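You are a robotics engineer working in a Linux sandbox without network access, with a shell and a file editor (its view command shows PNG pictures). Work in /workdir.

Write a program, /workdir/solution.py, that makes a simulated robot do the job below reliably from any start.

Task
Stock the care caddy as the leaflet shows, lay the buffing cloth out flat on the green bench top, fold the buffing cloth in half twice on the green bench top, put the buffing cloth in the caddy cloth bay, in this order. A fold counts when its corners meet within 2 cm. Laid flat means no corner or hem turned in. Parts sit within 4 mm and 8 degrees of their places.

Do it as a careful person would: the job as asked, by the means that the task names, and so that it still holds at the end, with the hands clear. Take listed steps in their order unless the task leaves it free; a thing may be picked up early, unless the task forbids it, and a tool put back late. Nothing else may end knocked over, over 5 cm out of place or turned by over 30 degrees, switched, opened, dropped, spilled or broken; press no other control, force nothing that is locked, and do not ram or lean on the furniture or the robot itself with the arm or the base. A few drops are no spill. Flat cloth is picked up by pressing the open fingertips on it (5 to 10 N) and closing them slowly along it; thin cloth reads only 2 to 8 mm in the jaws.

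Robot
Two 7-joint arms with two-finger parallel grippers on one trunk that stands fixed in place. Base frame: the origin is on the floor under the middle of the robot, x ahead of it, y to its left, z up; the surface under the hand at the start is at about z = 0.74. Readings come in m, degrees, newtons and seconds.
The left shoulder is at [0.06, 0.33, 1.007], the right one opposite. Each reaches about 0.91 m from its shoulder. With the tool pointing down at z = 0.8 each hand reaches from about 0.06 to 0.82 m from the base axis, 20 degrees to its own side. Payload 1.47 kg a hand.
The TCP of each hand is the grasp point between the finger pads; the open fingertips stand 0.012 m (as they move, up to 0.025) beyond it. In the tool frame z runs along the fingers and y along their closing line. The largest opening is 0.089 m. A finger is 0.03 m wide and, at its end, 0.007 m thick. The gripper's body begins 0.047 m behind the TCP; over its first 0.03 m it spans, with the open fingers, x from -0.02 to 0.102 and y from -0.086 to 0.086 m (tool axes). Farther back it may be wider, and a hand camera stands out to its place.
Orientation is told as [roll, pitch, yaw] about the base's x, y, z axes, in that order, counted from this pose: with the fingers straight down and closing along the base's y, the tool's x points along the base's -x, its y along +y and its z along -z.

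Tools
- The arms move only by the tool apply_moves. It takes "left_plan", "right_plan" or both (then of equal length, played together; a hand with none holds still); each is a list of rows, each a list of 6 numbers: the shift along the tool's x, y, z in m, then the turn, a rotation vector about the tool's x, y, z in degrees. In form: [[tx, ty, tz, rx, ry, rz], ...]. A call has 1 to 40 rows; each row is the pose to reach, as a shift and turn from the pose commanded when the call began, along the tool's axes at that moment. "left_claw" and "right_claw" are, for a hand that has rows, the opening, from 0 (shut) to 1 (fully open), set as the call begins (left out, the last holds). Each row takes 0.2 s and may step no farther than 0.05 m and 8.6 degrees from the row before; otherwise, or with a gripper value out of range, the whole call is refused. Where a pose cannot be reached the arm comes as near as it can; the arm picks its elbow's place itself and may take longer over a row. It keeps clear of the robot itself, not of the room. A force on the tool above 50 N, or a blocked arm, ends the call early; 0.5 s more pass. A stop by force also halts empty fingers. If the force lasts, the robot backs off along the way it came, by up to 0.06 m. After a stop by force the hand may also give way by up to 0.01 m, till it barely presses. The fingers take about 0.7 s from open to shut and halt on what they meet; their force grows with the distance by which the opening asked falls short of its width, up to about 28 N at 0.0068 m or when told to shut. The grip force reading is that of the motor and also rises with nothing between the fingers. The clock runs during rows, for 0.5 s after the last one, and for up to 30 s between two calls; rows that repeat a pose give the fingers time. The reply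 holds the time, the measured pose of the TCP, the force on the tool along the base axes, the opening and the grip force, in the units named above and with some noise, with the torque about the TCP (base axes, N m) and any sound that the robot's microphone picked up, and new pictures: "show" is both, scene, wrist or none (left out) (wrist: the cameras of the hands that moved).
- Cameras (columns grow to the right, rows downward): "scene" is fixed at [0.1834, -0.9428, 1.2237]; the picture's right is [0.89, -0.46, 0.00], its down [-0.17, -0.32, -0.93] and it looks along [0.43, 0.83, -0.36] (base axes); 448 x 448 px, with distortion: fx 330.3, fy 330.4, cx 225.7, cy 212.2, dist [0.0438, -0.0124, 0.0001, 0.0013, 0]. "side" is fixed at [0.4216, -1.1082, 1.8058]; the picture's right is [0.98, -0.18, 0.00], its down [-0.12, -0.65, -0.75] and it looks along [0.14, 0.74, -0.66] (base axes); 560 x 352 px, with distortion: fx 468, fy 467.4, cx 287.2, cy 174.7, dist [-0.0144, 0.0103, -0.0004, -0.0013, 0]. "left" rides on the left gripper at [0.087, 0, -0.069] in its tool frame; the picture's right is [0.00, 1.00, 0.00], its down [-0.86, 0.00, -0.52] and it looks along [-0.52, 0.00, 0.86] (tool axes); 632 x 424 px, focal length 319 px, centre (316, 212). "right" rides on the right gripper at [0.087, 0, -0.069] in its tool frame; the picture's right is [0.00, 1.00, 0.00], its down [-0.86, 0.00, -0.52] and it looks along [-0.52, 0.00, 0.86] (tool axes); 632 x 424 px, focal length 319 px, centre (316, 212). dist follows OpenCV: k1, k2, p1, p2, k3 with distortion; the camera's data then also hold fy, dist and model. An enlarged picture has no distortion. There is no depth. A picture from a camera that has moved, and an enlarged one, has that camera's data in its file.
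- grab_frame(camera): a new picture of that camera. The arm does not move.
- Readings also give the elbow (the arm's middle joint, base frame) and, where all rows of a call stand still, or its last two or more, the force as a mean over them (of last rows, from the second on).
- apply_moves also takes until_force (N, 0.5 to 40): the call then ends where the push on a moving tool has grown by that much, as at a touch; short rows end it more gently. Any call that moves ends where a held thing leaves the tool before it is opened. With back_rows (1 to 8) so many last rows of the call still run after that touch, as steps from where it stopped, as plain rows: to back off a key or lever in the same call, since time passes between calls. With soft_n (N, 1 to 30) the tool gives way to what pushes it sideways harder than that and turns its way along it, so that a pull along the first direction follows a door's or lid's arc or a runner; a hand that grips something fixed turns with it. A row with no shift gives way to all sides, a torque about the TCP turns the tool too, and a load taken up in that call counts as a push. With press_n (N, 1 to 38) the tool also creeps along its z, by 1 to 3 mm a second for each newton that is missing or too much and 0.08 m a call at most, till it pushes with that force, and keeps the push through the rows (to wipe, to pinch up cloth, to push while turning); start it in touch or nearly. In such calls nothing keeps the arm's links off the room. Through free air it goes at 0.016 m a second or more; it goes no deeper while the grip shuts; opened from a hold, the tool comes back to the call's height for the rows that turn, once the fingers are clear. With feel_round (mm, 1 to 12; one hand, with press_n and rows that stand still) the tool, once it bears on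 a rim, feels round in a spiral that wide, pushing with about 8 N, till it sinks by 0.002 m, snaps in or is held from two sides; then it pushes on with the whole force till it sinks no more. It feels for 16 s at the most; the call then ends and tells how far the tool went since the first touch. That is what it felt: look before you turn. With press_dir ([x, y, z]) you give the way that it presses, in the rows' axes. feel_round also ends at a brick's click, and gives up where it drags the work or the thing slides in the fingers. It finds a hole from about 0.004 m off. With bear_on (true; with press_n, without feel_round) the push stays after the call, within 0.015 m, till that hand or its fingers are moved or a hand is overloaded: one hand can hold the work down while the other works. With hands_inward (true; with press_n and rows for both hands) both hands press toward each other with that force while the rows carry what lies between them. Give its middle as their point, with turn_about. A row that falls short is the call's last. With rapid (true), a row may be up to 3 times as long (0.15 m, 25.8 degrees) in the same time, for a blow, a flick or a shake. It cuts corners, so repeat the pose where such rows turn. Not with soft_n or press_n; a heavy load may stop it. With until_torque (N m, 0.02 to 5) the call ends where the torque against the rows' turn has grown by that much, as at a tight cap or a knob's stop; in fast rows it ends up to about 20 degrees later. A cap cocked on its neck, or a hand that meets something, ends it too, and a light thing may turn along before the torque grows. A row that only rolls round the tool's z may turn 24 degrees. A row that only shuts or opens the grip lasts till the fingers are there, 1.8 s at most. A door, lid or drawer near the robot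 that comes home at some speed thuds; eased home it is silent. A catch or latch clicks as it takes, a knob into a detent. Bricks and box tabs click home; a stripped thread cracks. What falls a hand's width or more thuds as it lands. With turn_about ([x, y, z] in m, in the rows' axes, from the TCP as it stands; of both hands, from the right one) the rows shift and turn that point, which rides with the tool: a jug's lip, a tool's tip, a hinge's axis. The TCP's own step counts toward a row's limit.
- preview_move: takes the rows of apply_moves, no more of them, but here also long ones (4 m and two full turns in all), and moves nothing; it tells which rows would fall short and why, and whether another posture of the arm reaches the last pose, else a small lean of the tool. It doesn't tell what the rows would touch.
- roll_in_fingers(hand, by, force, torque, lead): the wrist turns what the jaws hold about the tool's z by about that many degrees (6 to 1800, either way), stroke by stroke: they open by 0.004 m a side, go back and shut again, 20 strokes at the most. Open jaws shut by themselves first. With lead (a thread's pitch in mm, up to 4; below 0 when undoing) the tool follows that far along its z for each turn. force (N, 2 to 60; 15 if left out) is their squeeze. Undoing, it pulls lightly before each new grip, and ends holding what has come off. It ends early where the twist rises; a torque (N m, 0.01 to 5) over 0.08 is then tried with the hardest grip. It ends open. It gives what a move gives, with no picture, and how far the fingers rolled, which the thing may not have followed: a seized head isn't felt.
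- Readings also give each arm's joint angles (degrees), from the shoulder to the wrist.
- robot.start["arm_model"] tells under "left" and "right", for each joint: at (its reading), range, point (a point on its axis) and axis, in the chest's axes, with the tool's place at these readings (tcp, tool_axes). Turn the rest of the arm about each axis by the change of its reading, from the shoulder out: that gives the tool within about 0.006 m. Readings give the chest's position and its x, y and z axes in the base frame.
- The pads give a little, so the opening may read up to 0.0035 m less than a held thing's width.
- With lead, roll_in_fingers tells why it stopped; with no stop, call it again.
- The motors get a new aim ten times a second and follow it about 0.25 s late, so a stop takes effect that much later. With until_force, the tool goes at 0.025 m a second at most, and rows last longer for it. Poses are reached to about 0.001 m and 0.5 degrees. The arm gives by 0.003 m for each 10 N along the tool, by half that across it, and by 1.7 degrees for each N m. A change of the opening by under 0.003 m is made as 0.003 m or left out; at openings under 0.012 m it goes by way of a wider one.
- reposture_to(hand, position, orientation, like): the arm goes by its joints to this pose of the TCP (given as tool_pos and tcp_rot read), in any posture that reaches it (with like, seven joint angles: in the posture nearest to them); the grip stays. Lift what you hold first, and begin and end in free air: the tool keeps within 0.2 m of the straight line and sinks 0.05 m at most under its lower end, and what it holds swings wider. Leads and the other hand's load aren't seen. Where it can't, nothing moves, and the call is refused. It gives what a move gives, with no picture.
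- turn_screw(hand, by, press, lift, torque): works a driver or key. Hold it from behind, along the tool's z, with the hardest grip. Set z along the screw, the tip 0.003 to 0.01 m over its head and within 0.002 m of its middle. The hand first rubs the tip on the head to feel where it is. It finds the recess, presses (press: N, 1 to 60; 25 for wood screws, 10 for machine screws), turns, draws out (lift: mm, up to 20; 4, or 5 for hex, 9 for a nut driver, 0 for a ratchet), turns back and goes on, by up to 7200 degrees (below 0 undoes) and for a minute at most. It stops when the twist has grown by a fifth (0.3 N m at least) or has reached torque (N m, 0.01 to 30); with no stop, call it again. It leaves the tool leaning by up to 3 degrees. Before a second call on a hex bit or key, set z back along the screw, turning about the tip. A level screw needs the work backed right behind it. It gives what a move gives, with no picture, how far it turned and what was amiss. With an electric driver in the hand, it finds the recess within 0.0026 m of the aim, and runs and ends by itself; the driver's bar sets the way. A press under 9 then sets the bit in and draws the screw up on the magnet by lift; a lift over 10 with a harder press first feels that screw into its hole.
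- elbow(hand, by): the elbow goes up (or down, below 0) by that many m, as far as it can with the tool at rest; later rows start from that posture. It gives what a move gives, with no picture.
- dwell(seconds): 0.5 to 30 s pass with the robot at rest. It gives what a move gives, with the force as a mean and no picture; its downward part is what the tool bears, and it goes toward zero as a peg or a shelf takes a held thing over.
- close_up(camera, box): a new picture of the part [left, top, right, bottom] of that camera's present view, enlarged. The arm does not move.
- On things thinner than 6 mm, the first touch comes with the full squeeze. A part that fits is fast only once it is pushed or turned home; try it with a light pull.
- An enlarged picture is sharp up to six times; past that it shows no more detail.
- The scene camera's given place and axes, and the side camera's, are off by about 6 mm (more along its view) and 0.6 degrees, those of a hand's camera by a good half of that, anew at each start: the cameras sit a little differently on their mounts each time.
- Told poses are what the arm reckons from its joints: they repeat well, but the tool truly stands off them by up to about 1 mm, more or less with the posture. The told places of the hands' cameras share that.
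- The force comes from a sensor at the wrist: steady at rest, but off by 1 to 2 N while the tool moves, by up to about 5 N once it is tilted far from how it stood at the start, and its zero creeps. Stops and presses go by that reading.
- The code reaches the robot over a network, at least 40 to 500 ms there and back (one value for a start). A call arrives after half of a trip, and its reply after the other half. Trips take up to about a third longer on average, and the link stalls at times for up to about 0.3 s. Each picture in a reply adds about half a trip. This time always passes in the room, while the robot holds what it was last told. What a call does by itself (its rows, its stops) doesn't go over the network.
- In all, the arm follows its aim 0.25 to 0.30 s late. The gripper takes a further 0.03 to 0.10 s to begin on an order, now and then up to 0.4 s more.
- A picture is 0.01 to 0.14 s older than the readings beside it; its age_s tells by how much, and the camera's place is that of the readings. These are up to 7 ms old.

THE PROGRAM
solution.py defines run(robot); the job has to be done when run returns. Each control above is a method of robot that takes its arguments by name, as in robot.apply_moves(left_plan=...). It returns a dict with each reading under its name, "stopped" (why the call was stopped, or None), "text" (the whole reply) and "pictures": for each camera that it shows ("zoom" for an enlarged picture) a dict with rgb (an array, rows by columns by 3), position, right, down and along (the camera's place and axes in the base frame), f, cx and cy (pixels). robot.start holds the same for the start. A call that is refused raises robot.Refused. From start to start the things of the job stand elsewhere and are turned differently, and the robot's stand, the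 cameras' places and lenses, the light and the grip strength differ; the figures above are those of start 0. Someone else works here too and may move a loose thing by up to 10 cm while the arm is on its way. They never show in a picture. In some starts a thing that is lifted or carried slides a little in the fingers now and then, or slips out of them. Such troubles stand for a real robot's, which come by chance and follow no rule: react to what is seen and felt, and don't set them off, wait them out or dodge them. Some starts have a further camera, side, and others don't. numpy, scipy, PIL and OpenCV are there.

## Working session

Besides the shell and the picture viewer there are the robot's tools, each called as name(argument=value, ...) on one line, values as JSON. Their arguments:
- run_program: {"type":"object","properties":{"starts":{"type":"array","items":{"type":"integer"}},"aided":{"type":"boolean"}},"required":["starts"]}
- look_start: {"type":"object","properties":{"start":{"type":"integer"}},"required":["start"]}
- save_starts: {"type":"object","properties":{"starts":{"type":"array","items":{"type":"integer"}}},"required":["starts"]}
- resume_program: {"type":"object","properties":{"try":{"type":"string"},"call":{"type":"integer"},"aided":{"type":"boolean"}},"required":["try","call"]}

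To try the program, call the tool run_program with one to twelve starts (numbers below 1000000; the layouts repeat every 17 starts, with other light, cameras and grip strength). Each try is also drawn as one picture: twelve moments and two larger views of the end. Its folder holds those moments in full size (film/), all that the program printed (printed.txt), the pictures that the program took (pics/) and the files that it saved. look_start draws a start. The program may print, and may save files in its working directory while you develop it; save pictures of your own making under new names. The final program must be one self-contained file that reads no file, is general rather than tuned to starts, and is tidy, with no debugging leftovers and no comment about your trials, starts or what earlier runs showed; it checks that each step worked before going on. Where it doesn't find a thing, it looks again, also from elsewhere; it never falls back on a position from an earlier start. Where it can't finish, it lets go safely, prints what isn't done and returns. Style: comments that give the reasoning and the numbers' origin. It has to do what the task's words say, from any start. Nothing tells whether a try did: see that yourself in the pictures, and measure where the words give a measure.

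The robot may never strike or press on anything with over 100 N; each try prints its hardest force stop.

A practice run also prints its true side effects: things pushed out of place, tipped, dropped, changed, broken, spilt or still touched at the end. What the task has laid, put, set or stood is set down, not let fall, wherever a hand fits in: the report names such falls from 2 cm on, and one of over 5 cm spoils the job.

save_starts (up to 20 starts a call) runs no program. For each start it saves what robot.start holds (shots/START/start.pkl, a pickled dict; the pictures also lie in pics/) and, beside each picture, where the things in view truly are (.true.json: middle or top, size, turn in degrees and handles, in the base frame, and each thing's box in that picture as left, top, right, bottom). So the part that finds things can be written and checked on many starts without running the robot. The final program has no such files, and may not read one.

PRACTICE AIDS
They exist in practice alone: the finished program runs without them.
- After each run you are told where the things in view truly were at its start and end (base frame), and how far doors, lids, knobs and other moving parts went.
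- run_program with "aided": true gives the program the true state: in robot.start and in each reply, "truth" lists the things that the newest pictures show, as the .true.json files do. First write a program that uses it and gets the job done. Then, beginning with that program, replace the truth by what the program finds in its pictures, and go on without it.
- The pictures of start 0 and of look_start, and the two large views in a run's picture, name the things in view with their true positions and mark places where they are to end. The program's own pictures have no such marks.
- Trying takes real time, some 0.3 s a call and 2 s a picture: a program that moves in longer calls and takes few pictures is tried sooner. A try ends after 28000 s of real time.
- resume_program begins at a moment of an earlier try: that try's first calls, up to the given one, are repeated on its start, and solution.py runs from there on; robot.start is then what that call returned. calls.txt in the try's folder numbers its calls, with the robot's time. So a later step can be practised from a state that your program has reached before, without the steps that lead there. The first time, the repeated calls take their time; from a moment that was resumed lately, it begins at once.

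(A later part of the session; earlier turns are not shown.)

```bash
cd /workdir && sed -n 450,870p dev/g_cloth.py
```

```text
    # -- finding two corners of a hem -----------------------------------------------------
    def trails(self, hand):
        """Ways for the fingertips to trail the hanging cloth across the bench, the best first."""
        high, head = BENCH + self.DRAWN + 0.02, at((max(self.near + 0.19, 0.5), self.right + 0.315), BENCH + 0.016)
        tail = at((max(self.near + 0.08, 0.42), self.right - 0.035), high)
        if hand == "right":
            return [[at(self.middle + (0, 0.1, 0), high), at(tail + (0.05, 0.05, 0), head[2])]]
        return [[tail, head - (0.06, 0, 0)]]

    def draw_out(self, outline):
        """One hand lifts the cloth by what looks most like a corner, and trails it across the bench.
        The left one keeps its hold then; the right one only brings it within the other's reach."""
        def rating(tip):
            tries = sum(np.linalg.norm(tip.point - point) < 0.02 for point in self.spent)
            return tip.merit + 3 * np.linalg.norm(tip.point - outline.centre) - 1.5 * tries

        places = [(tip.point, bearing(tip.inward), tip.merit) for tip in sorted(self.tips(outline), key=rating, reverse=True)]
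        for hand in HANDS:
            self.bench.park(OTHER[hand])
            for (place, inward, merit), trail, askew in itertools.product(places[:5] + [(outline.centre, 0, 0)],
                                                                          self.trails(hand), (0, 45, -45, 90)):
                point = outline.bite(place, inward + askew, self.BITE)
                if point is None:
                    continue
                point[2] = self.bench.caddy.height(point)
                points = [point, at(point, BENCH + 0.2)] + trail
                routes = [self.route(hand, points, inward + askew + side, wrap(170 - inward - askew - side)) for side in (90, -90)]
                plan = self.plan({hand: sorted(filter(None, routes), key=lambda path: round(path[1][1][2, 2], 1))})
                if plan is None:
                    continue
                self.debug("trail", [], place, (askew / 1e3, merit, len(trail) / 1e3))
                self.spent.append(place)
                if self.pinch(*plan, self.LIGHT):
                    self.way, self.cornered = unit(at(trail[-1] - trail[0], 0)), [hand] * bool(merit > 0.5)
                    self.joins, self.opened = 0, False
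                    self.moved(at(trail[-1] - 0.19 * self.way, BENCH))
                    self.carry(part_of(plan[0], 2, None), step=0.04)
                    self.debug("trailed", [hand])
                    if hand == "right":
                        self.set_down()
                return
        raise Failed("no hand can get at the cloth")

    def take_second(self, outline):
        """One hand holds the cloth, which has trailed behind it. What trailed farthest is one of its own corners,
        and lies smooth: the other hand takes that, and both lay it down. Hung from any point and such a corner,
        the cloth lands as a triangle. Its apex is the corner next to that one, so the second time they have a hem."""
        (keeper,), taker, self.joins = self.holding, OTHER[self.holding[0]], self.joins + 1
        held = at(self.fingertip(keeper), outline.z)
        tips = sorted((tip for tip in outline.tips() if np.linalg.norm(tip.point - held) > 0.165),
                      key=lambda tip: (tip.point - held) @ self.way - 0.08 * tip.merit)
        self.debug("drawn", [keeper], *[(tip.merit, np.linalg.norm(tip.point - held), (held - tip.point) @ self.way) for tip in tips[:4]])
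        for tip in tips[:2] if self.held() and outline.area < 0.64 * SIDE ** 2 and self.joins < 6 else ():
            tries = sum(np.linalg.norm(tip.point - point) < 0.03 for point in self.spent)
            plan = tries < 2 and (held - tip.point) @ self.way > 0.09 and self.join_plan(outline, tip)
            if plan:
                paths, joints = plan
                self.debug("join", [], tip.point, (tip.merit,))
                self.spent.append(tip.point)
                self.carry({keeper: paths[keeper][1:2]})
                self.rig.swing_elbow(keeper, joints[keeper])
                if self.pinch({taker: paths[taker]}, joints, self.LIGHT, thickest=1.0 if tries else self.SINGLE):
                    self.cornered.append(taker)
                    self.stretch_and_lay(paths)
                return
        self.bench.park(taker)
        if self.rest and self.held():
            self.unroll(self.rest)
        self.set_down()

    def join_plan(self, outline, tip):
        """A plan for the free hand to take that tip, and for both to lay the cloth; or None."""
        rig, (keeper,), taker = self.rig, self.holding, OTHER[self.holding[0]]
        held, yaw = at(self.fingertip(keeper), BENCH + 0.012), bearing(-rig.pose(keeper)[1][:, 0])
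        line = bearing(tip.point - held) + 180 * (keeper == "right")        # from the left hand to the right one
        if self.rest and np.linalg.norm(tip.point - held) < 0.3:
            twist, courses = self.twist(tip, line), self.courses(heading(0))
            closings = [self.closing(tip, line, askew) + twist for askew in (0, 45)]
        else:
            # The half of the triangle that hangs nearer to the robot will lie on top. The pleat is made along its hem.
            twist, end = 0, np.clip(self.near + 0.21, 0.53, 0.65)
            courses = [(self.edge, end - back, 0.18) for back in (0, 0.03)]       # 0.18 m of a triangle hang
            courses += [(max(end - back - 0.22, self.near - 0.02), end - back) for back in (0, 0.03)]
            closings = [line + by * (1 if taker == "right" else -1) for by in (-45, 0, 90)]
        pinches = [(outline.bite(tip.point, closing, self.BITE), closing) for closing in closings]
        pinches = sorted((p for p in pinches if p[0] is not None), key=lambda p: max(np.linalg.norm(p[0] - tip.point), 0.052))
        for (pinch, closing), least in itertools.product(pinches, (0, 10)):
            lean = {"partner": line + 180 * (taker == "right") + twist, "least": least} if least else {}
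            if not self.plan({keeper: [[rig.pose(keeper)] * 2], taker: self.routes(taker, [at(pinch, BENCH)], closing, **lean)}):
                continue
            ends, turned = {keeper: held, taker: at(pinch, BENCH)}, wrap(-90 - line)
            for course in courses:
                points = self.lay_points([ends[hand] for hand in HANDS], *course)
                taking = self.routes(taker, points[taker], closing, turned - twist, **lean)
                keeping = (self.route(keeper, points[keeper], yaw, turned + by, (0.01, 0.02)) for by in (0, 35, -35))
                plan = taking and self.plan({keeper: [path[1:2] + path[1:] for path in keeping if path], taker: taking})
                if plan:
                    return plan
        return None

    # -- laying it out flat -----------------------------------------------------------
    def pairs(self, outline):
        """Pairs of tips that may be the ends of a hem, one for the left hand and one for the right; the likeliest first."""
        rated, mostly_open = [], outline.area > 0.6 * SIDE ** 2
        for a, b in itertools.permutations(self.tips(outline), 2):
            way, length = unit(b.point - a.point), np.linalg.norm(b.point - a.point)
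            if way[1] > 0.15 or length < 0.16:
                continue
            angles = np.degrees(np.arccos(np.clip([a.inward @ way, -b.inward @ way], -1, 1)))
            angles *= np.sign(cross2(way, np.array([a.inward, b.inward]))) * np.sign(cross2(way, outline.centre - a.point))
            across = cross2(way, outline.points - a.point[:2])
            beyond = min(across.max(), -across.min())       # a hem has all of the cloth on one side
            hem = np.exp(-(max(abs(length - 0.28) - 0.02, 0) / 0.03) ** 2 - (((angles - 45) / 40) ** 2).sum() - (beyond / 0.05) ** 2)
            merits = (0.1 + a.merit) * (0.1 + b.merit)
            if mostly_open:
                # Laid by its near hem, it is turned over, and what was tucked under
                # comes out. A side that lies straight and is short ends at a fold.
                merits *= (1 - 0.7 * unit((a.point + b.point) / 2 - outline.centre)[0]) * np.interp(length, (0.245, 0.275), (0.15, 1))
            tries = sum(np.linalg.norm(tip.point - point) < 0.03 for tip in (a, b) for point in self.spent)
            if hem > 0.01 if mostly_open else hem > 0.15 and max(a.merit, b.merit) > 0.5 and tries < 2:
                rated.append((merits * hem * 0.6 ** tries * (1 - 0.3 * way[1]), a, b))
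        return [pair for _, *pair in sorted(rated, key=lambda r: -r[0])]

    def courses(self, way):
        """Courses on which to lay the cloth along that way, the best first: the x at which it begins to
        come down, and the x at which the fingertips land. As far apart as what hangs, they land it taut."""
        courses = [(self.near + back, self.near + back + travel) for back, travel in ((0, 0.25), (0, 0.22), (0.02, 0.2), (0.03, 0.16))]
        if way[0] < 0:
            return [(end + 0.06, start + 0.08) for start, end in courses]
        return [(self.edge, self.near + 0.25), (self.edge, self.near + 0.22)] + courses

    def lay_points(self, pinches, start, end, hanging=HANGING):
        """Where the fingertips go that pinch at these points. Side by side they lift
        the cloth till it hangs free, and trail it on that course into its place."""
        left, right = pinches
        way, lap = np.sign(end - start), start < self.front
        stages = [(max(start, self.near), self.HANGING + 0.028)]
        stages += [(start, self.HANGING + 0.028), (start, hanging - 0.05)] if lap else [(start + 0.005 * way, self.HANGING + 0.01)]
        stages += [(end, max(self.HANGING - abs(end - start), 0) + 0.035), (end, 0.016), (end + 0.075 * way, 0.009)]
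        span = np.linalg.norm(right - left) * heading(90)
        y = self.right + 0.015 - max(span[1] - 0.26, 0) / 2
        stages = [np.array([x, y - self.aside * (x < end), BENCH + z]) for x, z in stages]
        shift = stages[0] + span / 2 - (left + right) / 2
        return {hand: [point, at(point + 0.25 * shift, BENCH + 0.12)] + [stage + side * span for stage in stages]
                for hand, point, side in zip(HANDS, pinches, (1, 0))}

    @staticmethod
    def twist(tip, line):
        """By how much the hem at an own corner runs off the line between the hands."""
        return (tip.merit > 0.3) * np.clip(wrap(bearing(tip.inward) - line - 45, 90), -30, 30)

    @staticmethod
    def closing(tip, line, askew):
        """The heading along which the fingers close at an end of a hem. Pleats that run along the hem
        let the cloth hang as a plain sheet; the more they are `askew` to it, the more they turn its sides in."""
        return line + np.copysign(90 - askew, wrap(bearing(tip.inward) - line, 180))

    def lay_plan(self, outline, tips, askew, course):
        """A plan for laying the cloth by these tips, or None."""
        line = bearing(tips[1].point - tips[0].point)
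        twists = [self.twist(tip, line) for tip in tips]
        closings = [self.closing(tip, line, askew) + twist for tip, twist in zip(tips, twists)]
        pinches = [outline.bite(tip.point, closing, self.BITE) for tip, closing in zip(tips, closings)]
        if any(point is None for point in pinches):
            return None
        points = self.lay_points([at(point, BENCH) for point in pinches], *course)
        close = np.linalg.norm(pinches[1] - pinches[0]) < 0.215 and askew == 0      # upright, the wrists need that much
        routes = {}
        for hand, closing, twist, partner in zip(HANDS[::-1], closings[::-1], twists[::-1], (line + 180, line)):
            lean = {"partner": partner + twist, "least": 10} if close else {}
            routes[hand] = self.routes(hand, points[hand], closing, wrap(-90 - line) - twist, **lean)
            if not routes[hand]:
                return None
        return self.plan(routes)

    def lay_out(self, outline):
        """Take a hem in both hands, draw it taut, and lay the cloth down. False if no hem shows or none is in reach."""
        for a, b in self.pairs(outline)[:5]:
            way = heading(180 * (cross2(b.point - a.point, outline.centre - a.point) < 0))
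            for askew, course in itertools.product((0, 45), self.courses(way)):
                plan = self.lay_plan(outline, (a, b), askew, course)
                if plan is not None:
                    self.debug("chose", [], a.point, b.point, (a.merit, b.merit), (askew / 1e3, way[0] / 1e3, abs(course[1] - course[0])))
                    self.spent += [a.point, b.point]
                    # Where it lies double, a light pinch may get the top layer alone, and the rest falls open.
                    opened = outline.area > 0.6 * SIDE ** 2
                    if self.pinch(*plan, self.PRESS if opened else self.LIGHT):
                        self.opened, self.joins = opened, 0
                        self.cornered = [hand for merit, hand in sorted(zip((a.merit, b.merit), HANDS)) if merit > 0.5 and not opened]
                        self.stretch_and_lay(plan[0])
                    return True
        return False

    def stretch_and_lay(self, paths):
        """Lift the cloth; the left hand draws it taut, as far as the wall lets it; then both lay it
        down. Unless they have a hem between them, a hand that has a corner keeps its hold."""
        rig, (pos, rot) = self.rig, paths["left"][3]
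        self.moved(self.middle)
        self.way = heading(180 * (paths["right"][-1][0][0] < paths["right"][3][0][0]))

        def widened(by):
            return {"left": [(p + (0, by, 0), r) for p, r in paths["left"][3:]], "right": paths["right"][3:]}

        def possible(paths):
            return all(self.clear(pose, 0.02) for pose in paths["left"][-3:]) and rig.rehearse(paths, choices=4)

        self.carry(part_of(paths, 2, 4), step=0.03)
        most = min(1.3 * SIDE - (pos[1] - paths["right"][3][0][1]), 0.2)
        most = next((by for by in np.arange(most, 0, -0.02) if possible(widened(by))), 0.0)
        if most and self.held() and rig.prepare({"left": widened(most)["left"][:1]}):
            rig.go("left", pos + (0, most, 0), rot, step=0.005, until_force=2.0)
        self.debug("stretched", HANDS)
        # Eased by 4 mm, the hem lands straight but not under strain.
        paths = widened(max(rig.pose("left")[0][1] - pos[1] - 0.004, 0))
        rig.prepare(paths)
        self.carry(part_of(paths, 0, -2), step=0.03)
        self.carry(part_of(paths, -2, -1))
        cornered = [hand for hand in self.cornered if self.PLEAT < rig.opening(hand) < self.SINGLE + 0.001]
        hem = len(cornered) == 2 and np.linalg.norm(self.fingertip("left") - self.fingertip("right")) < SIDE - 0.01
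        self.cornered = [] if hem else cornered[-1:]
        self.rest = {hand: paths[hand] for hand in self.cornered}
        self.unroll({hand: paths[hand] for hand in HANDS if hand not in self.cornered})

    def shift(self, outline, leeway):
        """Slide the cloth into its place and square it up, under two fingertips set wide apart. False if it is there, give or take
        the leeway (twice that toward the open sides). Once folded, it is turned with its fold to the right, so that the hands can
        take it side by side, and its loose corners will lie away from the bottles."""
        centre, _, angle = cv2.minAreaRect(outline.points.astype(np.float32))
        turned = wrap(self.variant("face", -90) - bearing(outline.side(self.spines[0])[1])) if self.folds else -wrap(angle, 90)
        off = np.array([outline.points.min(0) + SIDE / 2, outline.points.max(0) - SIDE / 2]) - self.middle[:2]
        if self.shifts > 2 or off[0].min() > -leeway and off[1].max() < 2 * leeway and (not self.folds or abs(turned) < 20):
            return False
        centre, opening = at(centre, BENCH), 0.07
        way = unit(self.middle - centre)
        # They stand ahead of its middle, so that most of it is pulled.
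        for ahead, closing in itertools.product((0,) if self.folds else (0.06, 0), (90 - turned / 2, -turned / 2)):
            points = [centre + ahead * way, self.middle + turn(UP, np.radians(turned)) @ (ahead * way)]
            plan = self.plan_for_one(points, closing, turned, (opening, opening), turning=(1, 2))
            if plan is not None:
                (hand, (_, start, end)), = plan[0].items()
                self.debug("shift", [], self.middle - centre, (turned / 1e3,))
                self.spot, self.shifts = self.middle, self.shifts + 1
                self.spines = [turn(UP, np.radians(turned)) @ spine for spine in self.spines]
                self.press_on(*plan, bite=opening, press=5)
                self.rig.go(hand, self.rig.pose(hand)[0] + end[0] - start[0], end[1], step=0.01, degrees=3, anyway=True, press_n=5)
                self.lift_off()
                return True
        return False

    def wipe(self, outline):
        """Wipe out what hems show turned in, two at once if both hands get there. One finger holds the cloth
        down; the other goes outward as the hand opens, meets the hem and pushes it over. That draws ridges
        out too. False if nothing shows but where it was wiped in vain, or if it was twice in a row."""
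        vain = [places for places, area in self.wiped if outline.area < area + 0.015 * SIDE ** 2]
        flaps = [(point, way) for point, way in outline.flaps()
                 if len(vain) < 2 and all(np.linalg.norm(point - outline.middle - place) > 0.05 for place in sum(vain, []))]
        options = [dict(zip(HANDS, pair)) for pair in itertools.permutations(flaps[:4], 2) if pair[0][0][1] > pair[1][0][1] + 0.17]
        options += [{hand: flap} for flap in flaps for hand in HANDS[::-1]]
        openings = (0.013, 0.033, 0.052, 0.068, 0.08, FULL_OPENING)
        for aside, strokes in itertools.product((0, 35, -35), options):
            routes = {hand: self.routes(hand, [at(point + by * heading(way + aside), BENCH) for by in (0, 0.038)], way + aside,
                                        openings=(openings[0], openings[-1])) for hand, (point, way) in strokes.items()}
            if "right" not in strokes and routes["left"]:
                self.bench.park("right")
            plan = self.plan(routes)
            if plan is not None:
                self.debug("wipe", [], *[(*point[:2], (way + aside) / 1e3) for point, way in strokes.values()])
                self.wiped.append(([point - outline.middle for point, _ in strokes.values()], outline.area))
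                stays = {hand: -heading(way + aside) for hand, (_, way) in strokes.items()}
                higher, steep = self.variant("higher", (0.0012, 0.03))

                def tipped(hand, opening):
                    """So that the finger that holds bears more than the one that wipes."""
                    return turn(np.cross(UP, stays[hand]), min(higher / (opening + 0.007), steep)) @ plan[0][hand][1][1]

                paths = {hand: [(pos + tip_length(0.01) * (rot - tipped(hand, 0))[:, 2], tipped(hand, 0)) for pos, rot in path[:2]]
                         for hand, path in plan[0].items()}
                self.press_on(paths, plan[1], bite=openings[0], press=5)
                self.slide(stays, openings, 5, tipped)
                self.lift_off()
                return True
        return False

    # -- folding and putting away -------------------------------------------------------
    def fold(self, outline):
        """Both hands pinch up the cloth's middle line at its ends, so each corner hangs straight below a hand. They draw the
        halves up over the bench's edge, which combs them together, and trail them down. Then the fold faces away from the robot."""
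        hanging, middles = self.HANGING / 2, outline.middles()
        high, end = hanging + 0.03, self.near + hanging + 0.015
        stages = [(self.edge, high), (self.edge, hanging - 0.04), (end, 0.035), (end, 0.016), (end + 0.045, 0.01)]
        lines = [pair for ends in (middles[0::2], middles[1::2]) for pair in (ends, ends[::-1])]
        for left, right in sorted(((a, b) for a, b in lines if (a - b)[1] > -0.05), key=lambda ends: (ends[1] - ends[0])[1]):
            line, half = unit(left - right), np.linalg.norm(left - right) / 2 - 0.017       # the fingers stand just within the sides
            # The half that will lie beneath is given a little more, which it takes up in the bend at the fingertips.
            centre, turned = at((left + right) / 2 + 0.001 * np.cross(UP, line), BENCH), wrap(90 - bearing(line))
            course = [at((x, self.right + 0.02 + half - self.aside * (x < end)), BENCH + z) for x, z in stages]
            course = [centre, centre + high * UP, (centre + high * UP + course[0]) / 2] + course
            across = [line, line, unit(line + heading(90))] + [heading(90)] * len(stages)
            plan = self.plan({hand: self.routes(hand, [point + side * way for point, way in zip(course, across)], -turned, turned, turning=(2, 4))
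                              for hand, side in zip(HANDS, (half, -half))})
            if plan is not None:
                self.debug("fold", [], (turned / 1e3,))
                if self.pinch(*plan, self.PRESS):
                    self.spines = [heading(0)]
                    self.lay_fold(plan[0], course[-2])
                return True
        return False

    def fold_again(self, outline):
        """The strip is taken by its middle line too, and laid as in `fold`. The hands are so close that their wrists lean apart."""
        hanging, tent = (SIDE - self.WIDE) / 2, self.variant("tent", 0.06)
        high, end = hanging + 0.03, self.near + hanging + 0.015
        # The fingers keep low over the edge: the stiff lower half would bulge forward, if they left it room.
        stages = [(self.edge, high), (self.edge, 0.026), (self.front, 0.016), (end - 0.03, 0.016), (end, 0.027), (end + 0.053, 0.025)]
        first = "left" if self.spines[0][1] > 0 else "right"
        ends = {first: outline.side(self.spines[0])[0], OTHER[first]: outline.side(-self.spines[0])[0]}
        line = unit(ends["left"] - ends["right"])
        # The leaning fingertips bear on the first fold with their corners. The half that will
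        # lie beneath is given a little more, which it takes up in the bend at the fingertips.
        left, right = (ends[hand] - side * (0.007 if hand == first else self.variant("inset2", 0.012)) * line for hand, side in zip(HANDS, (1, -1)))
        centre, half = (left + right) / 2 + self.variant("bias2", 0.003) * np.cross(UP, line), np.linalg.norm(left - right) / 2
        course = [at((x, self.right + 0.03 + half - self.aside * (x < end - 0.03)), BENCH + z) for x, z in stages]
        course = [centre, centre + tent * UP, centre + high * UP] + course
        across, turned = [line] * 3 + [heading(90)] * len(stages), wrap(90 - bearing(line))
        points = {hand: [point + side * way for point, way in zip(course, across)] for hand, side in zip(HANDS, (half, -half))}
        # The ridge slopes down to the open side, so the hand there stays low, and leans with it.
        points[OTHER[first]][:2] = [at(points[OTHER[first]][0], BENCH + self.variant("low", 0.008))] * 2
        slope = {first: 0, OTHER[first]: self.variant("slope", 10) * (np.arange(len(course) + 1) < 3)}
        for least in (16, 20, 26):
            plan = self.plan({hand: self.routes(hand, points[hand], -turned, turned, (self.WIDE, 0.02), partner - turned, least + slope[hand], (3, 4))
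                              for hand, partner in zip(HANDS, (-90, 90))})
            if plan is not None:
                self.debug("again", [], (turned / 1e3, least / 1e3))
                if self.pinch_double(*plan, first):
                    self.spines = [heading(90 if first == "left" else -90), heading(0)]
                    self.lay_fold(part_of(plan[0], 1, None), course[-2])
                return True
        return False

    def lay_fold(self, paths, landing):
        self.folds += 1
        self.moved(at(landing - (0.05, 0, 0), BENCH))
        self.carry(part_of(paths, 2, -2), step=0.03)
        self.carry(part_of(paths, -2, -1))
        self.unroll(paths, pat=True)

    def put_away(self, outline):
        """Lift the folded cloth by a deep bite at a fold, the last one if it can be, which wraps all the layers. Hanging,
        they fan out. So their hems are drawn over the caddy's rim, which combs them together, and trailed into the bay.
        It comes in from the front, where the opening hand stays clear of the bottles."""
        self.bench.check_caddy()
        caddy = self.bench.caddy
        bay, way = caddy.point(Caddy.BAY, Caddy.BAY_FLOOR), heading(np.degrees(caddy.pose[2]))
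        taken = self.variant("taken3", 0.055)
        rim, end, hanging = at(bay - Caddy.BAY_HALF * way, Caddy.TOP), bay + (SIDE / 4 - taken) * way, SIDE / 2 - taken
        comb = rim + (hanging - self.variant("lap", 0.015)) * UP
        # At the end of its reach, the hand cannot open with both fingertips down.
        for spine, (spread, raised) in itertools.product(self.spines[::-1], ((taken, 0), (0.025, 0.006))):
            edge, out = outline.side(spine)
            points = [self.scoop_point(edge, -out, taken), edge - (taken + 0.02) * out + 0.06 * UP,
                      edge - (taken + 0.06) * out + (hanging + 0.045) * UP, comb - 0.05 * way, comb + 0.04 * way,
                      rim + (hanging + 0.003) * (0.8 * way + 0.6 * UP), end - 0.015 * way + 0.045 * UP, end + spread / 2 * way + raised * UP]
            # It turns when the cloth hangs free.
            plan = self.plan_for_one(points, bearing(out), wrap(bearing(way) - bearing(out)), (taken + self.BESIDE, spread), turning=(3, 4))
            if plan is not None:
                (hand, path), = plan[0].items()
                self.debug("away", [], edge, (len(plan[0].get("left", ())) / 1e3, bearing(out) / 1e3))
                if self.scoop(plan, {hand: -out}, taken, 4):
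                    self.moved(bay)
                    self.carry({hand: path[2:-1] + [(path[-1][0] - spread / 2 * way + 0.012 * UP, path[-1][1])]})
                    self.debug("laid", self.holding)
                    self.rig.grip(hand, 0, rows=4, press_n=3)
                    self.slide({hand: -way}, np.linspace(0.005, spread, 4), 3)
                    self.lift_off()
                return True
        return False

    def in_bay(self, outline):
        caddy = self.bench.caddy
        local = (np.c_[outline.points, np.zeros(len(outline.points))] - caddy.point(Caddy.BAY, 0)) @ turn(UP, caddy.pose[2])
        return np.abs(local).max() < Caddy.BAY_HALF + 0.002

    # -- the whole of it ----------------------------------------------------------------
    def advance(self, outline):
        """Make the move that this look calls for. True if none is left."""
        folds = self.folds or 0
        if self.holding:
            self.take_second(outline)
            return False
        if self.neat(outline, folds) and (folds < 2 or self.stacked(outline)):
            if folds == 2 and self.in_bay(outline):
                return True
            if folds < 2 and self.shift(outline, 0.022):
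                return False
            self.folds, self.misses = folds, self.misses + 1
            moved = self.misses < 5 and (self.fold, self.fold_again, self.put_away)[folds](outline)
        else:
            moved = (folds < 2 and outline.area > (0.72 if self.opened else 0.85) * SIDE ** 2 / 2 ** folds
                     and (not folds and self.shift(outline, 0.04) or self.wipe(outline)))
        if not moved:       # a fold that came out untidy, or lies out of reach, is opened and laid flat again
            if folds and outline.area < 1.15 * SIDE ** 2 / 2 ** folds:
                self.known = self.loose_corners(outline)
            self.folds = None
            if not (self.lay_out(outline) or outline.area > 0.6 * SIDE ** 2 and self.shift(outline, 0.022)):
                self.draw_out(outline)
        return False

    def stow(self):
        for _ in range(self.variant("rounds", 60)):
            try:
                outline = self.look()
                self.debug("sides", [], outline)
                if self.advance(outline):
                    return
            except (Failed, self.rig.robot.Refused) as trouble:
                print(f"With the cloth: {trouble}.")
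                self.set_down()
                self.bench.stand_back()
        self.set_down()
        raise Failed("the cloth is not folded and in its bay")
```

```bash
cd /workdir && cat dev/f_cloth.py dev/h_run.py dev/c1.py dev/c2.py dev/quiet.py dev/r1.py mk.sh; grep -n "559\|neat" runs/117_start102/log.txt | tail -20
```

```text
# ---------------------------------------------------------------------------
# The cloth as seen from above
# ---------------------------------------------------------------------------
SIDE = 0.294        # the cloth is a square of this side (measured in pictures)


def cross2(a, b):
    return a[..., 0] * b[..., 1] - a[..., 1] * b[..., 0]


class Tip:
    """A point that sticks out of the outline. `inward` halves its angle, and
    `merit` is near 1 for one of the cloth's own corners that lies flat and alone."""

    def __init__(self, point, inward, angle, merit):
        self.point, self.inward, self.angle, self.merit = point, inward, angle, merit


class Outline:
    """The cloth's outline on the level z: `points` run round it 1 mm apart, counter-clockwise."""

    CELL = 0.001

    def __init__(self, view, pixels, mask, z):
        self.view, self.pixels, self.z = view, pixels, z
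        self.sight = cv2.erode(mask, np.ones((5, 5)), borderValue=0)
        rim = max(cv2.findContours(pixels, cv2.RETR_EXTERNAL, cv2.CHAIN_APPROX_NONE)[0], key=len)[:, 0]
        self.whole = view.sample(self.sight, rim).min() > 0.5
        points = ndimage.gaussian_filter1d(view.onto(rim, z)[:, :2], 1.0, axis=0, mode="wrap")
        self.area = cross2(points, np.roll(points, -1, 0)).sum() / 2
        points, self.area = points[::1 if self.area > 0 else -1], abs(self.area)
        closed = np.vstack([points, points[:1]])
        run = np.r_[0, np.cumsum(np.linalg.norm(np.diff(closed, axis=0), axis=1))]
        steps = np.arange(0, run[-1], self.CELL)
        self.points = np.stack([np.interp(steps, run, closed[:, i]) for i in (0, 1)], 1)
        self.middle = at((self.points.min(0) + self.points.max(0)) / 2, z)
        moments = cv2.moments(self.points.astype(np.float32) * 1000)
        self.centre = np.array([moments["m10"] / moments["m00"] / 1000, moments["m01"] / moments["m00"] / 1000, z])

    @staticmethod
    def orange(view):
        return (view.hue > 14) & (view.hue < 40) & (view.saturation > 0.52)

    @staticmethod
    def paint(view, mask, wood):
        """The cloth's pixels, or None. Its rounded edges shine pale, so the orange is grown by a little
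        into whatever is redder than green. The caddy's `wood` has the same hue, but not half the colour."""
        red, green, blue = cv2.split(view.smooth)
        orange = Outline.orange(view) & (mask > 0.5)
        pure = orange & (view.saturation > 0.8) & (red - blue > 0.9)
        if not pure.any():
            return None
        colour = (red - blue) / np.median((red - blue)[pure])
        orange &= (colour > 0.2) & (~wood | ((view.saturation > 0.7) & (colour > 0.55)))
        orange = cv2.morphologyEx(orange.astype(np.uint8), cv2.MORPH_OPEN, np.ones((3, 3)))
        reach = 2 * int(view.f / 110) + 1
        pixels = orange | (cv2.dilate(orange, np.ones((reach, reach))) & (red > 1.1 * green) & (colour > 0.1) & (mask > 0.5) & ~wood)
        pixels = cv2.morphologyEx(pixels, cv2.MORPH_CLOSE, np.ones((reach, reach)))     # over the shade in a crease
        count, labels, stats, _ = cv2.connectedComponentsWithStats(pixels)
        if count < 2 or stats[1:, cv2.CC_STAT_AREA].max() < (view.f / 15) ** 2:
            return None
        return ndimage.binary_fill_holes(labels == 1 + np.argmax(stats[1:, cv2.CC_STAT_AREA])).astype(np.uint8)

    def covers(self, points):
        return self.view.sample(self.pixels.astype(np.float32), self.view.project(points))

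    def bite(self, point, closing, opening):
        """The place nearest to the point where fingers that close along that heading
        stand wholly on the cloth (they are 7 mm thick and 30 mm wide); or None."""
        along, across = (opening / 2 + 0.011) * heading(closing), heading(closing + 90)
        probes = np.array([a * along + b * across for a, b in
                           ((1, 0.005), (1, -0.005), (-1, 0.005), (-1, -0.005), (0, 0.015), (0, -0.015))])
        places = at(point, self.z) + level_grid((-0.07, -0.07), (0.07, 0.07), 0.0015, 0).reshape(-1, 3)
        places = places[self.covers(places[:, None] + probes).min(1) > 0.5]
        return places[np.argmin(np.linalg.norm(places - point, axis=1))] if len(places) else None

    def creased(self, point, radius=0.018):
        """The share of the cloth round this point that is a hem or crease lying over other cloth. There
        the brightness changes by over 3 % in a millimetre; on smooth cloth by half that at most."""
        patch = self.view.project(point + level_grid((-radius,) * 2, (radius,) * 2, 0.0005, 0))
        bright = cv2.GaussianBlur(self.view.sample(self.view.log, patch)[..., :2].mean(2), (0, 0), 1.4)
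        inner = cv2.erode(self.view.sample(self.pixels, patch), cv2.getStructuringElement(cv2.MORPH_ELLIPSE, (13, 13)))
        return ((np.hypot(*np.gradient(bright)) > 0.015) * inner).sum() / max(inner.sum(), 400)

    def seams(self):
        """The points (0.7 mm apart) where a hem or a ridge shows within the outline. A hem is a line of 1 to 2 mm
        that is a few per cent darker or paler; summed over 20 mm, it stands well out of the grain."""
        cell = 0.0007
        grid = level_grid(self.points.min(0), self.points.max(0), cell, self.z)
        pixels = self.view.project(grid)
        inside = self.view.sample(self.pixels * self.sight, pixels) > 0.99
        depth = cv2.distanceTransform(np.pad(inside, 1).astype(np.uint8), cv2.DIST_L2, 3)[1:-1, 1:-1] * cell
        bright = self.view.sample(self.view.log, pixels)[..., :2].mean(2)
        inner = (depth > 0.003).astype(np.float32)
        fine, coarse = (cv2.GaussianBlur(bright * inner, (0, 0), s) / (cv2.GaussianBlur(inner, (0, 0), s) + 1e-6) for s in (1, 3))
        normals = np.array([heading(angle) for angle in range(0, 180, 12)])
        offsets, lines = np.indices((31, 31)).transpose(1, 2, 0) - 15, []
        for normal in normals[:, :2]:
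            kernel = np.exp(-(offsets @ normal) ** 2 / 1.2 - cross2(offsets, normal) ** 2 / 128)
            lines.append(np.abs(cv2.filter2D((fine - coarse) * inner, -1, kernel / kernel.sum())))
        strength = np.max(lines, 0) * (depth > 0.006)
        grain = np.median(strength[depth > 0.006])
        labels, count = ndimage.label(strength > 2.1 * grain, np.ones((3, 3)))
        found = np.r_[False, ndimage.maximum(strength, labels, np.arange(1, count + 1)) > 3.2 * grain][labels]
        return grid[found]

    def flaps(self):
        """Where a hem may lie turned in, the likeliest first: near each corner and the middle of each side, a point
        0.018 m within the seams there (room for two fingertips), and the heading outward across them."""
        seams, flaps = self.seams(), []
        corners = np.c_[cv2.boxPoints(cv2.minAreaRect(self.points.astype(np.float32))), np.full(4, self.z)]
        for site, radius in [(c, 0.1) for c in corners] + [(m, 0.075) for m in (corners + np.roll(corners, 1, 0)) / 2]:
            near = seams[np.linalg.norm(seams - site, axis=1) < radius]
            if len(near) > 200:
                middle = near.mean(0)
                along, way = np.linalg.svd(near - middle, full_matrices=False)[2][:2]
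                way *= np.sign(way @ (middle - self.centre))
                lane = near[np.abs((near - middle) @ along) < 0.018] - middle
                if len(lane):
                    flaps.append((len(near) * radius ** 3, middle + (np.percentile(lane @ way, 3) - 0.018) * way, bearing(way)))
        return [flap for _, *flap in sorted(flaps, key=lambda f: -f[0])]

    def tips(self):
        """Every bulge of the outline. An own corner has straight hems that meet sharply at a
        right angle, and no crease close by; where a fold ends, the outline is rounded."""
        points, count = self.points, len(self.points)
        back, ahead = np.roll(points, 9, 0) - points, np.roll(points, -9, 0) - points
        angles = np.degrees(np.arctan2(cross2(ahead, back), (ahead * back).sum(1))) % 360
        sharpest = (angles == ndimage.minimum_filter1d(angles, 17, mode="wrap")) & (angles < 152)
        tips = []
        clear = self.view.sample(self.sight, self.view.project(np.c_[points, np.full(count, self.z)])) > 0.99
        for i in np.flatnonzero(sharpest & ndimage.minimum_filter1d(clear, 21, mode="wrap")):
            ways, feet, bends = [], [], []
            for sense in (1, -1):
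                hem = points[(i + sense * np.arange(3, 20)) % count]
                _, spread, axes = np.linalg.svd(hem - hem.mean(0))
                ways.append(axes[0] * np.sign(axes[0] @ (hem[-1] - hem[0])))
                feet.append(hem.mean(0))
                bends.append(spread[1] / np.sqrt(len(hem)))
            angle = np.degrees(np.arctan2(cross2(*ways), ways[0] @ ways[1])) % 360
            inward = at(turn(UP, np.radians(angle / 2))[:2, :2] @ ways[0], 0)
            meet = feet[0] + ways[0] * cross2(feet[1] - feet[0], ways[1]) / max(cross2(*ways), 0.2)
            blunt = np.linalg.norm(points - meet, axis=1).min()
            creased = self.creased(at(points[i], self.z) + 0.018 * inward)
            merit = np.exp(-((angle - 90) / 25) ** 2 - (max(blunt - 0.0012, 0) / 0.0015) ** 2
                           - (max(bends) / 0.0008) ** 2 - (creased / 0.15) ** 2)
            tip = Tip(at(meet if blunt < 0.003 else points[i], self.z), inward, angle, merit)
            tip.info = blunt, max(bends), creased
            tips.append(tip)
        return tips

    def middles(self):
        """The middles of the quadrangle's sides; each lies before the corner of the same number."""
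        corners = self.quadrangle()[0]
        return (corners + np.roll(corners, 1, 0)) / 2

    def side(self, way):
        """The middle of the quadrangle's side that faces that way, and its outward normal."""
        corners, middles = self.quadrangle()[0], self.middles()
        i = np.argmax(middles @ way)
        return at(middles[i], BENCH), unit(np.cross(corners[i] - corners[i - 1], UP))

    def quadrangle(self):
        """The four corners of the quadrangle that follows the outline best, in its
        order, and how far from it the outline strays at most."""
        hull = cv2.convexHull(self.points.astype(np.float32))
        corners = cv2.boxPoints(cv2.minAreaRect(hull)).astype(float)
        corners = corners[::1 if cross2(corners[1] - corners[0], corners[2] - corners[1]) > 0 else -1]
        for _ in range(3):
            ways = np.array([unit(b - a) for a, b in zip(corners, np.roll(corners, -1, 0))])
            nearest = np.argmin(np.abs(cross2(ways, self.points[:, None] - corners)), 1)
            if np.bincount(nearest, minlength=4).min() < 20:
                return np.c_[corners, np.full(4, self.z)], 1.0
            lines = [cv2.fitLine(self.points[nearest == k].astype(np.float32) * 1000, cv2.DIST_HUBER, 0, 0.01, 0.01)[:, 0]
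                     for k in range(4)]
            corners = np.array([a[2:] + a[:2] * cross2(b[2:] - a[2:], b[:2]) / cross2(a[:2], b[:2])
                                for a, b in zip(np.roll(lines, 1, 0), lines)], float) / 1000
        ways = np.array([unit(b - a) for a, b in zip(corners, np.roll(corners, -1, 0))])
        stray = np.abs(cross2(ways, self.points[:, None] - corners)).min(1).max()
        missing = np.linalg.norm(self.points[:, None] - corners, axis=2).min(0).max()
        return np.c_[corners, np.full(4, self.z)], max(stray, missing)


# ---------------------------------------------------------------------------
# The job
# ---------------------------------------------------------------------------
def run(robot):
    bench = Bench(robot)
    try:
        bench.look_round()
        Stocker(bench).stock()
        Cloth(bench).stow()
    except (Failed, robot.Refused) as trouble:
        print(f"Not done: {trouble}.")
    for hand in HANDS:
        bench.park(hand)
VAR={}
def _snap(s,tag):
    g=s.rig; cam='side' if 'side' in g.robot.start['pictures'] or getattr(g,'hasside',False) else 'scene'
    if not hasattr(g,'sv'): g.sv=View(g.robot.start['pictures'].get(cam) or g.call('grab_frame',camera=cam)['pictures'][cam])
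    hs=list(s.holding) or None
    c=np.mean([s.fingertip(h) for h in hs],0) if hs else s.spot.copy(); c=(c+at(s.middle,(c[2]+BENCH)/2))/2
    u=g.sv.project(c); r=g.sv.f*0.22/np.linalg.norm(c-g.sv.pos); H,W=g.sv.rgb.shape[:2]
    u=np.clip(u,[1.5*r,r],[W-1.5*r,H-r])
    p=g.call('close_up',camera=cam,box=[int(u[0]-1.5*r),int(u[1]-r),int(u[0]+1.5*r),int(u[1]+r)])['pictures']['zoom']
    pickle.dump(dict(pic=p,truth=dict(g.truth)),open(f'x{g.n:03d}_{tag}.pkl','wb'))
class TimeUp(Exception): pass
def _cd(s,tag,hands,*a):
    r=s.rig.now; f=lambda v:np.round(np.array(v)*1e3).astype(int).tolist()
    if tag=='sides':
        o=a[0]; q,stray=o.quadrangle(); t=s.rig.truth.get('buffing cloth')
        print(f"#{s.rig.n} t={r['clock']:.0f} LOOK folds={s.folds} open={o.area/SIDE**2:.2f} whole={o.whole} bay={int(s.in_bay(o))} neat={int(_neat(s,o,s.folds or 0))} sides",f(np.linalg.norm(q-np.roll(q,1,0),axis=1)),'stray',f(stray),'mid',f(o.centre[:2]),*(['truth',f(t['own_corners']),t['lies_open'],t['top_z'],'apart',_apart(t['own_corners'],s.folds)] if t else []))
        if time.time()-s.rig.t0>VAR.get('real',1e9): raise TimeUp()
        return
    if tag not in ('carried','open','op','up'): print(f"#{s.rig.n} t={r['clock']:.0f} {tag}",*[f"{h[0]}{f(s.fingertip(h))} yaw{bearing(-s.rig.pose(h)[1][:,0])%360:.0f} ln{np.degrees(np.arccos(-s.rig.pose(h)[1][2,2])):.0f} sw{np.degrees(Chain.swivel(s.rig.chain[h].forward(s.rig.joints()[h])[2])):.0f} F{r[h+'_wrist_force']} w{r[h+'_gripper_width']*1e3:.1f}" for h in hands],*[f(x) for x in a])
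    if tag in SNAP and s.folds: _snap(s,tag)
    if tag in WRIST and s.folds:
        for h in hands:
            p=s.rig.call('close_up',camera=h,box=[211,190,421,330] if tag!="laid" else [106,100,526,380])['pictures']['zoom']; pickle.dump(dict(pic=p),open(f'w{s.rig.n:03d}_{tag}_{h[0]}.pkl','wb')); print('    tc',f(s.rig.truth['buffing cloth']['own_corners']))
SNAP=(); WRIST=()
Fingers.debug=_cd; Fingers.variant=lambda s,k,d:VAR.get(k,d)
_neat=Cloth.neat
def _tneat(s,o,folds):
    t=s.rig.truth.get('buffing cloth')
    if not folds or not t or not VAR.get('truth'): return _neat(s,o,folds)
    return _apart(t['own_corners'],folds)<=VAR['truth'] and abs(o.area/SIDE**2*2**folds-1)<0.2
Cloth.neat=_tneat
def run(robot):
    b=Bench(robot); g=b.rig
    try:
        b.look_round(); print('cad',b.caddy.pose*[1e3,1e3,57.3],round(b.caddy.misfit,2),[p.key for p in b.parts if p.pose is None],b.front,g.wall_y)
        Stocker(b).stock()
    except Exception: print(traceback.format_exc()[-900:])
    try:
        print('CLOTH',g.n); c=Cloth(b)
        while True:
            c.stow(); print('DONE')
            if not VAR.get('loop'): break
            c.folds=None
    except TimeUp: c.set_down()
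    except Exception: print(traceback.format_exc()[-900:])
    b.stand_back()
    print('rt',round(time.time()-g.t0),g.now['clock'],[p.key for p in b.parts if not p.seated])

def _apart(C,folds):
    C=np.array(C); D=cdist(C,C)*1e3
    return round(D.max()) if folds==2 else round(min(max(D[0,1],D[2,3]),max(D[0,3],D[1,2]))) if folds==1 else ''
_rng=np.random.default_rng()
def _var(s,k,d):
    v=VAR.get(k,d)
    if isinstance(v,list):
        v=v[_rng.integers(len(v))]; print('   var',k,v)
    return v
Fingers.variant=_var
_tips=Cloth.tips
def _ttips(s,o):
    t=s.rig.truth.get('buffing cloth')
    if t and VAR.get('known') and not len(s.known):
        s.known=np.array(t['own_corners']); r=_tips(s,o); s.known=[]; return r
    return _tips(s,o)
Cloth.tips=_ttips
_stacked=Cloth.stacked
def _tst(s,o):
    r=_stacked(s,o); print('   stacked',r); return r
Cloth.stacked=_tst
def _apart(C,folds):
    C=np.array(C); D=cdist(C,C)*1e3
    return round(D.max()) if folds==2 else round(min(max(D[0,1],D[2,3]),max(D[0,3],D[1,2]))) if folds==1 else ''
# all prints go to a file, not to the reply
import builtins
_lf=open('log.txt','w')
def print(*a,**k): k.pop('flush',0); builtins.print(*a,file=_lf,flush=True,**k)
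def _tr(s,g):
    t=s.rig.truth.get(g.part.name)
    if not t: return ''
    f,a=g.part_at(*s.rig.pose('right')); return (np.array(t['centre'])-f-a[:,2]*g.part.shape.height/2)@s.rig.pose('right')[1]*1e3,t['tilt']
def _d0(s,L):
    g=L['grasp']; print(f"#{s.rig.n} {g.part.key} up={g.part.upright()} yaw{g.yaw} p{g.pitch} sure={g.part.sure:.2f} low",(L['pose'][0]-g.part.pose[0])@L['rot']*1e3,round(L['agreed'],2),L['stopped'] or '')
def _d(s,L):
    g=L['grasp']; print(f"     held w={s.rig.opening('right')} dy={s.dy*1e3:.1f}",L['values']*[1e3,57.3],'match %.2f still %.2f'%(L['match'],L['still']),'true',*_tr(s,g))
def _d2(s,L):
    g=L['grasp']; f=g.part_at(*s.rig.pose('right'))[0]; print('     in:',L['miss'][:2]*1e3,(f-L['seat'])*1e3,'misfit',round(s.bench.misfit,2),'t',s.rig.now['clock'])
Stocker.debug=_d; Stocker.debug2=_d2; Stocker.debug0=_d0
def run(robot):
    b=Bench(robot)
    try:
        b.look_round(); print('cad',b.caddy.pose*[1e3,1e3,57.3],round(b.caddy.misfit,2),[p.key for p in b.parts if p.pose is None])
        Stocker(b).stock()
    except Exception: print(traceback.format_exc()[-600:])
    print('rt',round(time.time()-b.rig.t0),b.rig.now['clock'],[p.key for p in b.parts if not p.seated])
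#!/bin/sh
cd /workdir/dev && cat [a-h]_*.py dbg.py "$@" > ../solution.py && python3 -m py_compile ../solution.py && wc -l ../solution.py
114:#404 t=795 LOOK folds=None open=0.61 whole=False bay=0 neat=0 sides [243, 326, 377, 98] stray 100 mid [489, 186] truth [[462, 179, 741], [526, 11, 744], [330, 181, 741], [527, 303, 746]] 0.64 0.772 apart 
120:#428 t=838 LOOK folds=None open=0.87 whole=True bay=0 neat=0 sides [266, 294, 246, 294] stray 5 mid [488, 135] truth [[396, -35, 741], [603, 19, 749], [570, 293, 764], [334, 252, 743]] 0.87 0.764 apart 
122:#439 t=855 LOOK folds=None open=0.87 whole=True bay=0 neat=0 sides [271, 294, 246, 291] stray 5 mid [469, 163] truth [[352, 10, 741], [563, 33, 749], [574, 306, 763], [334, 301, 743]] 0.85 0.763 apart 
124:#458 t=886 LOOK folds=None open=0.97 whole=True bay=0 neat=0 sides [298, 297, 287, 280] stray 17 mid [494, 164] truth [[368, 6, 741], [634, 54, 767], [631, 317, 741], [341, 299, 743]] 0.96 0.767 apart 
126:#472 t=904 LOOK folds=None open=0.98 whole=True bay=0 neat=0 sides [297, 296, 292, 282] stray 5 mid [496, 163] truth [[368, 6, 741], [656, 35, 744], [631, 318, 741], [341, 299, 743]] 0.97 0.751 apart 
129:#486 t=925 LOOK folds=None open=0.99 whole=True bay=0 neat=1 sides [295, 294, 291, 289] stray 4 mid [496, 162] truth [[367, 6, 741], [655, 31, 744], [629, 321, 741], [341, 299, 743]] 0.98 0.749 apart 
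133:#504 t=967 LOOK folds=1 open=0.50 whole=True bay=0 neat=1 sides [149, 293, 147, 297] stray 5 mid [408, 161] truth [[339, 16, 745], [340, 14, 743], [336, 309, 744], [336, 308, 746]] 0.5 0.753 apart 3
138:#525 t=1005 LOOK folds=2 open=0.25 whole=True bay=0 neat=1 sides [153, 149, 140, 146] stray 9 mid [407, 147] truth [[308, 153, 753], [307, 151, 749], [307, 146, 742], [306, 160, 741]] 0.26 0.768 apart 14
144:#559 t=1063 LOOK folds=2 open=0.22 whole=True bay=1 neat=0 sides [144, 150, 117, 146] stray 12 mid [521, -143] truth [[461, -71, 755], [452, -77, 757], [453, -74, 748], [456, -72, 747]] 0.24 0.777 apart 12
148:#573 t=1098 LOOK folds=None open=0.36 whole=False bay=0 neat=0 sides [218, 166, 268, 107] stray 32 mid [431, 195] truth [[434, 326, 752], [488, 131, 753], [450, 56, 750], [336, 114, 741]] 0.39 0.776 apart 
154:#593 t=1144 LOOK folds=None open=0.66 whole=True bay=0 neat=0 sides [297, 192, 282, 205] stray 8 mid [503, 141] truth [[549, 243, 745], [421, 292, 743], [398, 4, 741], [509, 17, 744]] 0.65 0.766 apart 
159:#614 t=1189 LOOK folds=None open=0.88 whole=True bay=0 neat=0 sides [294, 251, 294, 268] stray 6 mid [464, 166] truth [[338, 314, 741], [571, 310, 745], [565, 19, 742], [339, 22, 741]] 0.86 0.755 apart 
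161:#633 t=1220 LOOK folds=None open=0.96 whole=True bay=0 neat=0 sides [294, 283, 287, 292] stray 6 mid [506, 176] truth [[387, 338, 741], [671, 296, 750], [629, 25, 757], [352, 51, 741]] 0.96 0.757 apart 
163:#654 t=1254 LOOK folds=None open=0.97 whole=True bay=0 neat=0 sides [292, 282, 291, 296] stray 6 mid [508, 176] truth [[387, 338, 741], [673, 303, 747], [630, 24, 756], [352, 51, 741]] 0.97 0.756 apart 
168:#674 t=1298 LOOK folds=None open=0.87 whole=True bay=0 neat=0 sides [268, 291, 247, 294] stray 11 mid [466, 154] truth [[574, 299, 769], [329, 290, 741], [351, 2, 741], [570, 21, 758]] 0.87 0.769 apart 
170:#693 t=1329 LOOK folds=None open=0.97 whole=True bay=0 neat=0 sides [295, 293, 291, 296] stray 54 mid [517, 132] truth [[656, 287, 742], [365, 265, 741], [390, -25, 741], [601, 44, 745]] 0.96 0.763 apart 
172:#703 t=1343 LOOK folds=None open=0.96 whole=True bay=0 neat=0 sides [294, 292, 294, 295] stray 54 mid [464, 166] truth [[615, 309, 741], [324, 311, 741], [325, 20, 741], [541, 72, 745]] 0.96 0.762 apart 
174:#717 t=1362 LOOK folds=None open=0.99 whole=True bay=0 neat=1 sides [294, 289, 292, 296] stray 8 mid [497, 139] truth [[646, 283, 741], [354, 289, 741], [354, -2, 741], [629, -3, 761]] 0.97 0.761 apart 
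176:#727 t=1378 LOOK folds=None open=0.99 whole=True bay=0 neat=1 sides [295, 291, 292, 295] stray 10 mid [468, 161] truth [[616, 307, 741], [324, 310, 741], [326, 18, 741], [603, 20, 761]] 0.98 0.761 apart 
180:#745 t=1419 LOOK folds=1 open=0.50 whole=True bay=0 neat=1 sides [296, 147, 295, 148] stray 6 mid [409, 165] truth [[345, 316, 741], [340, 313, 741], [337, 23, 741], [339, 20, 741]] 0.5 0.751 apart 6
```

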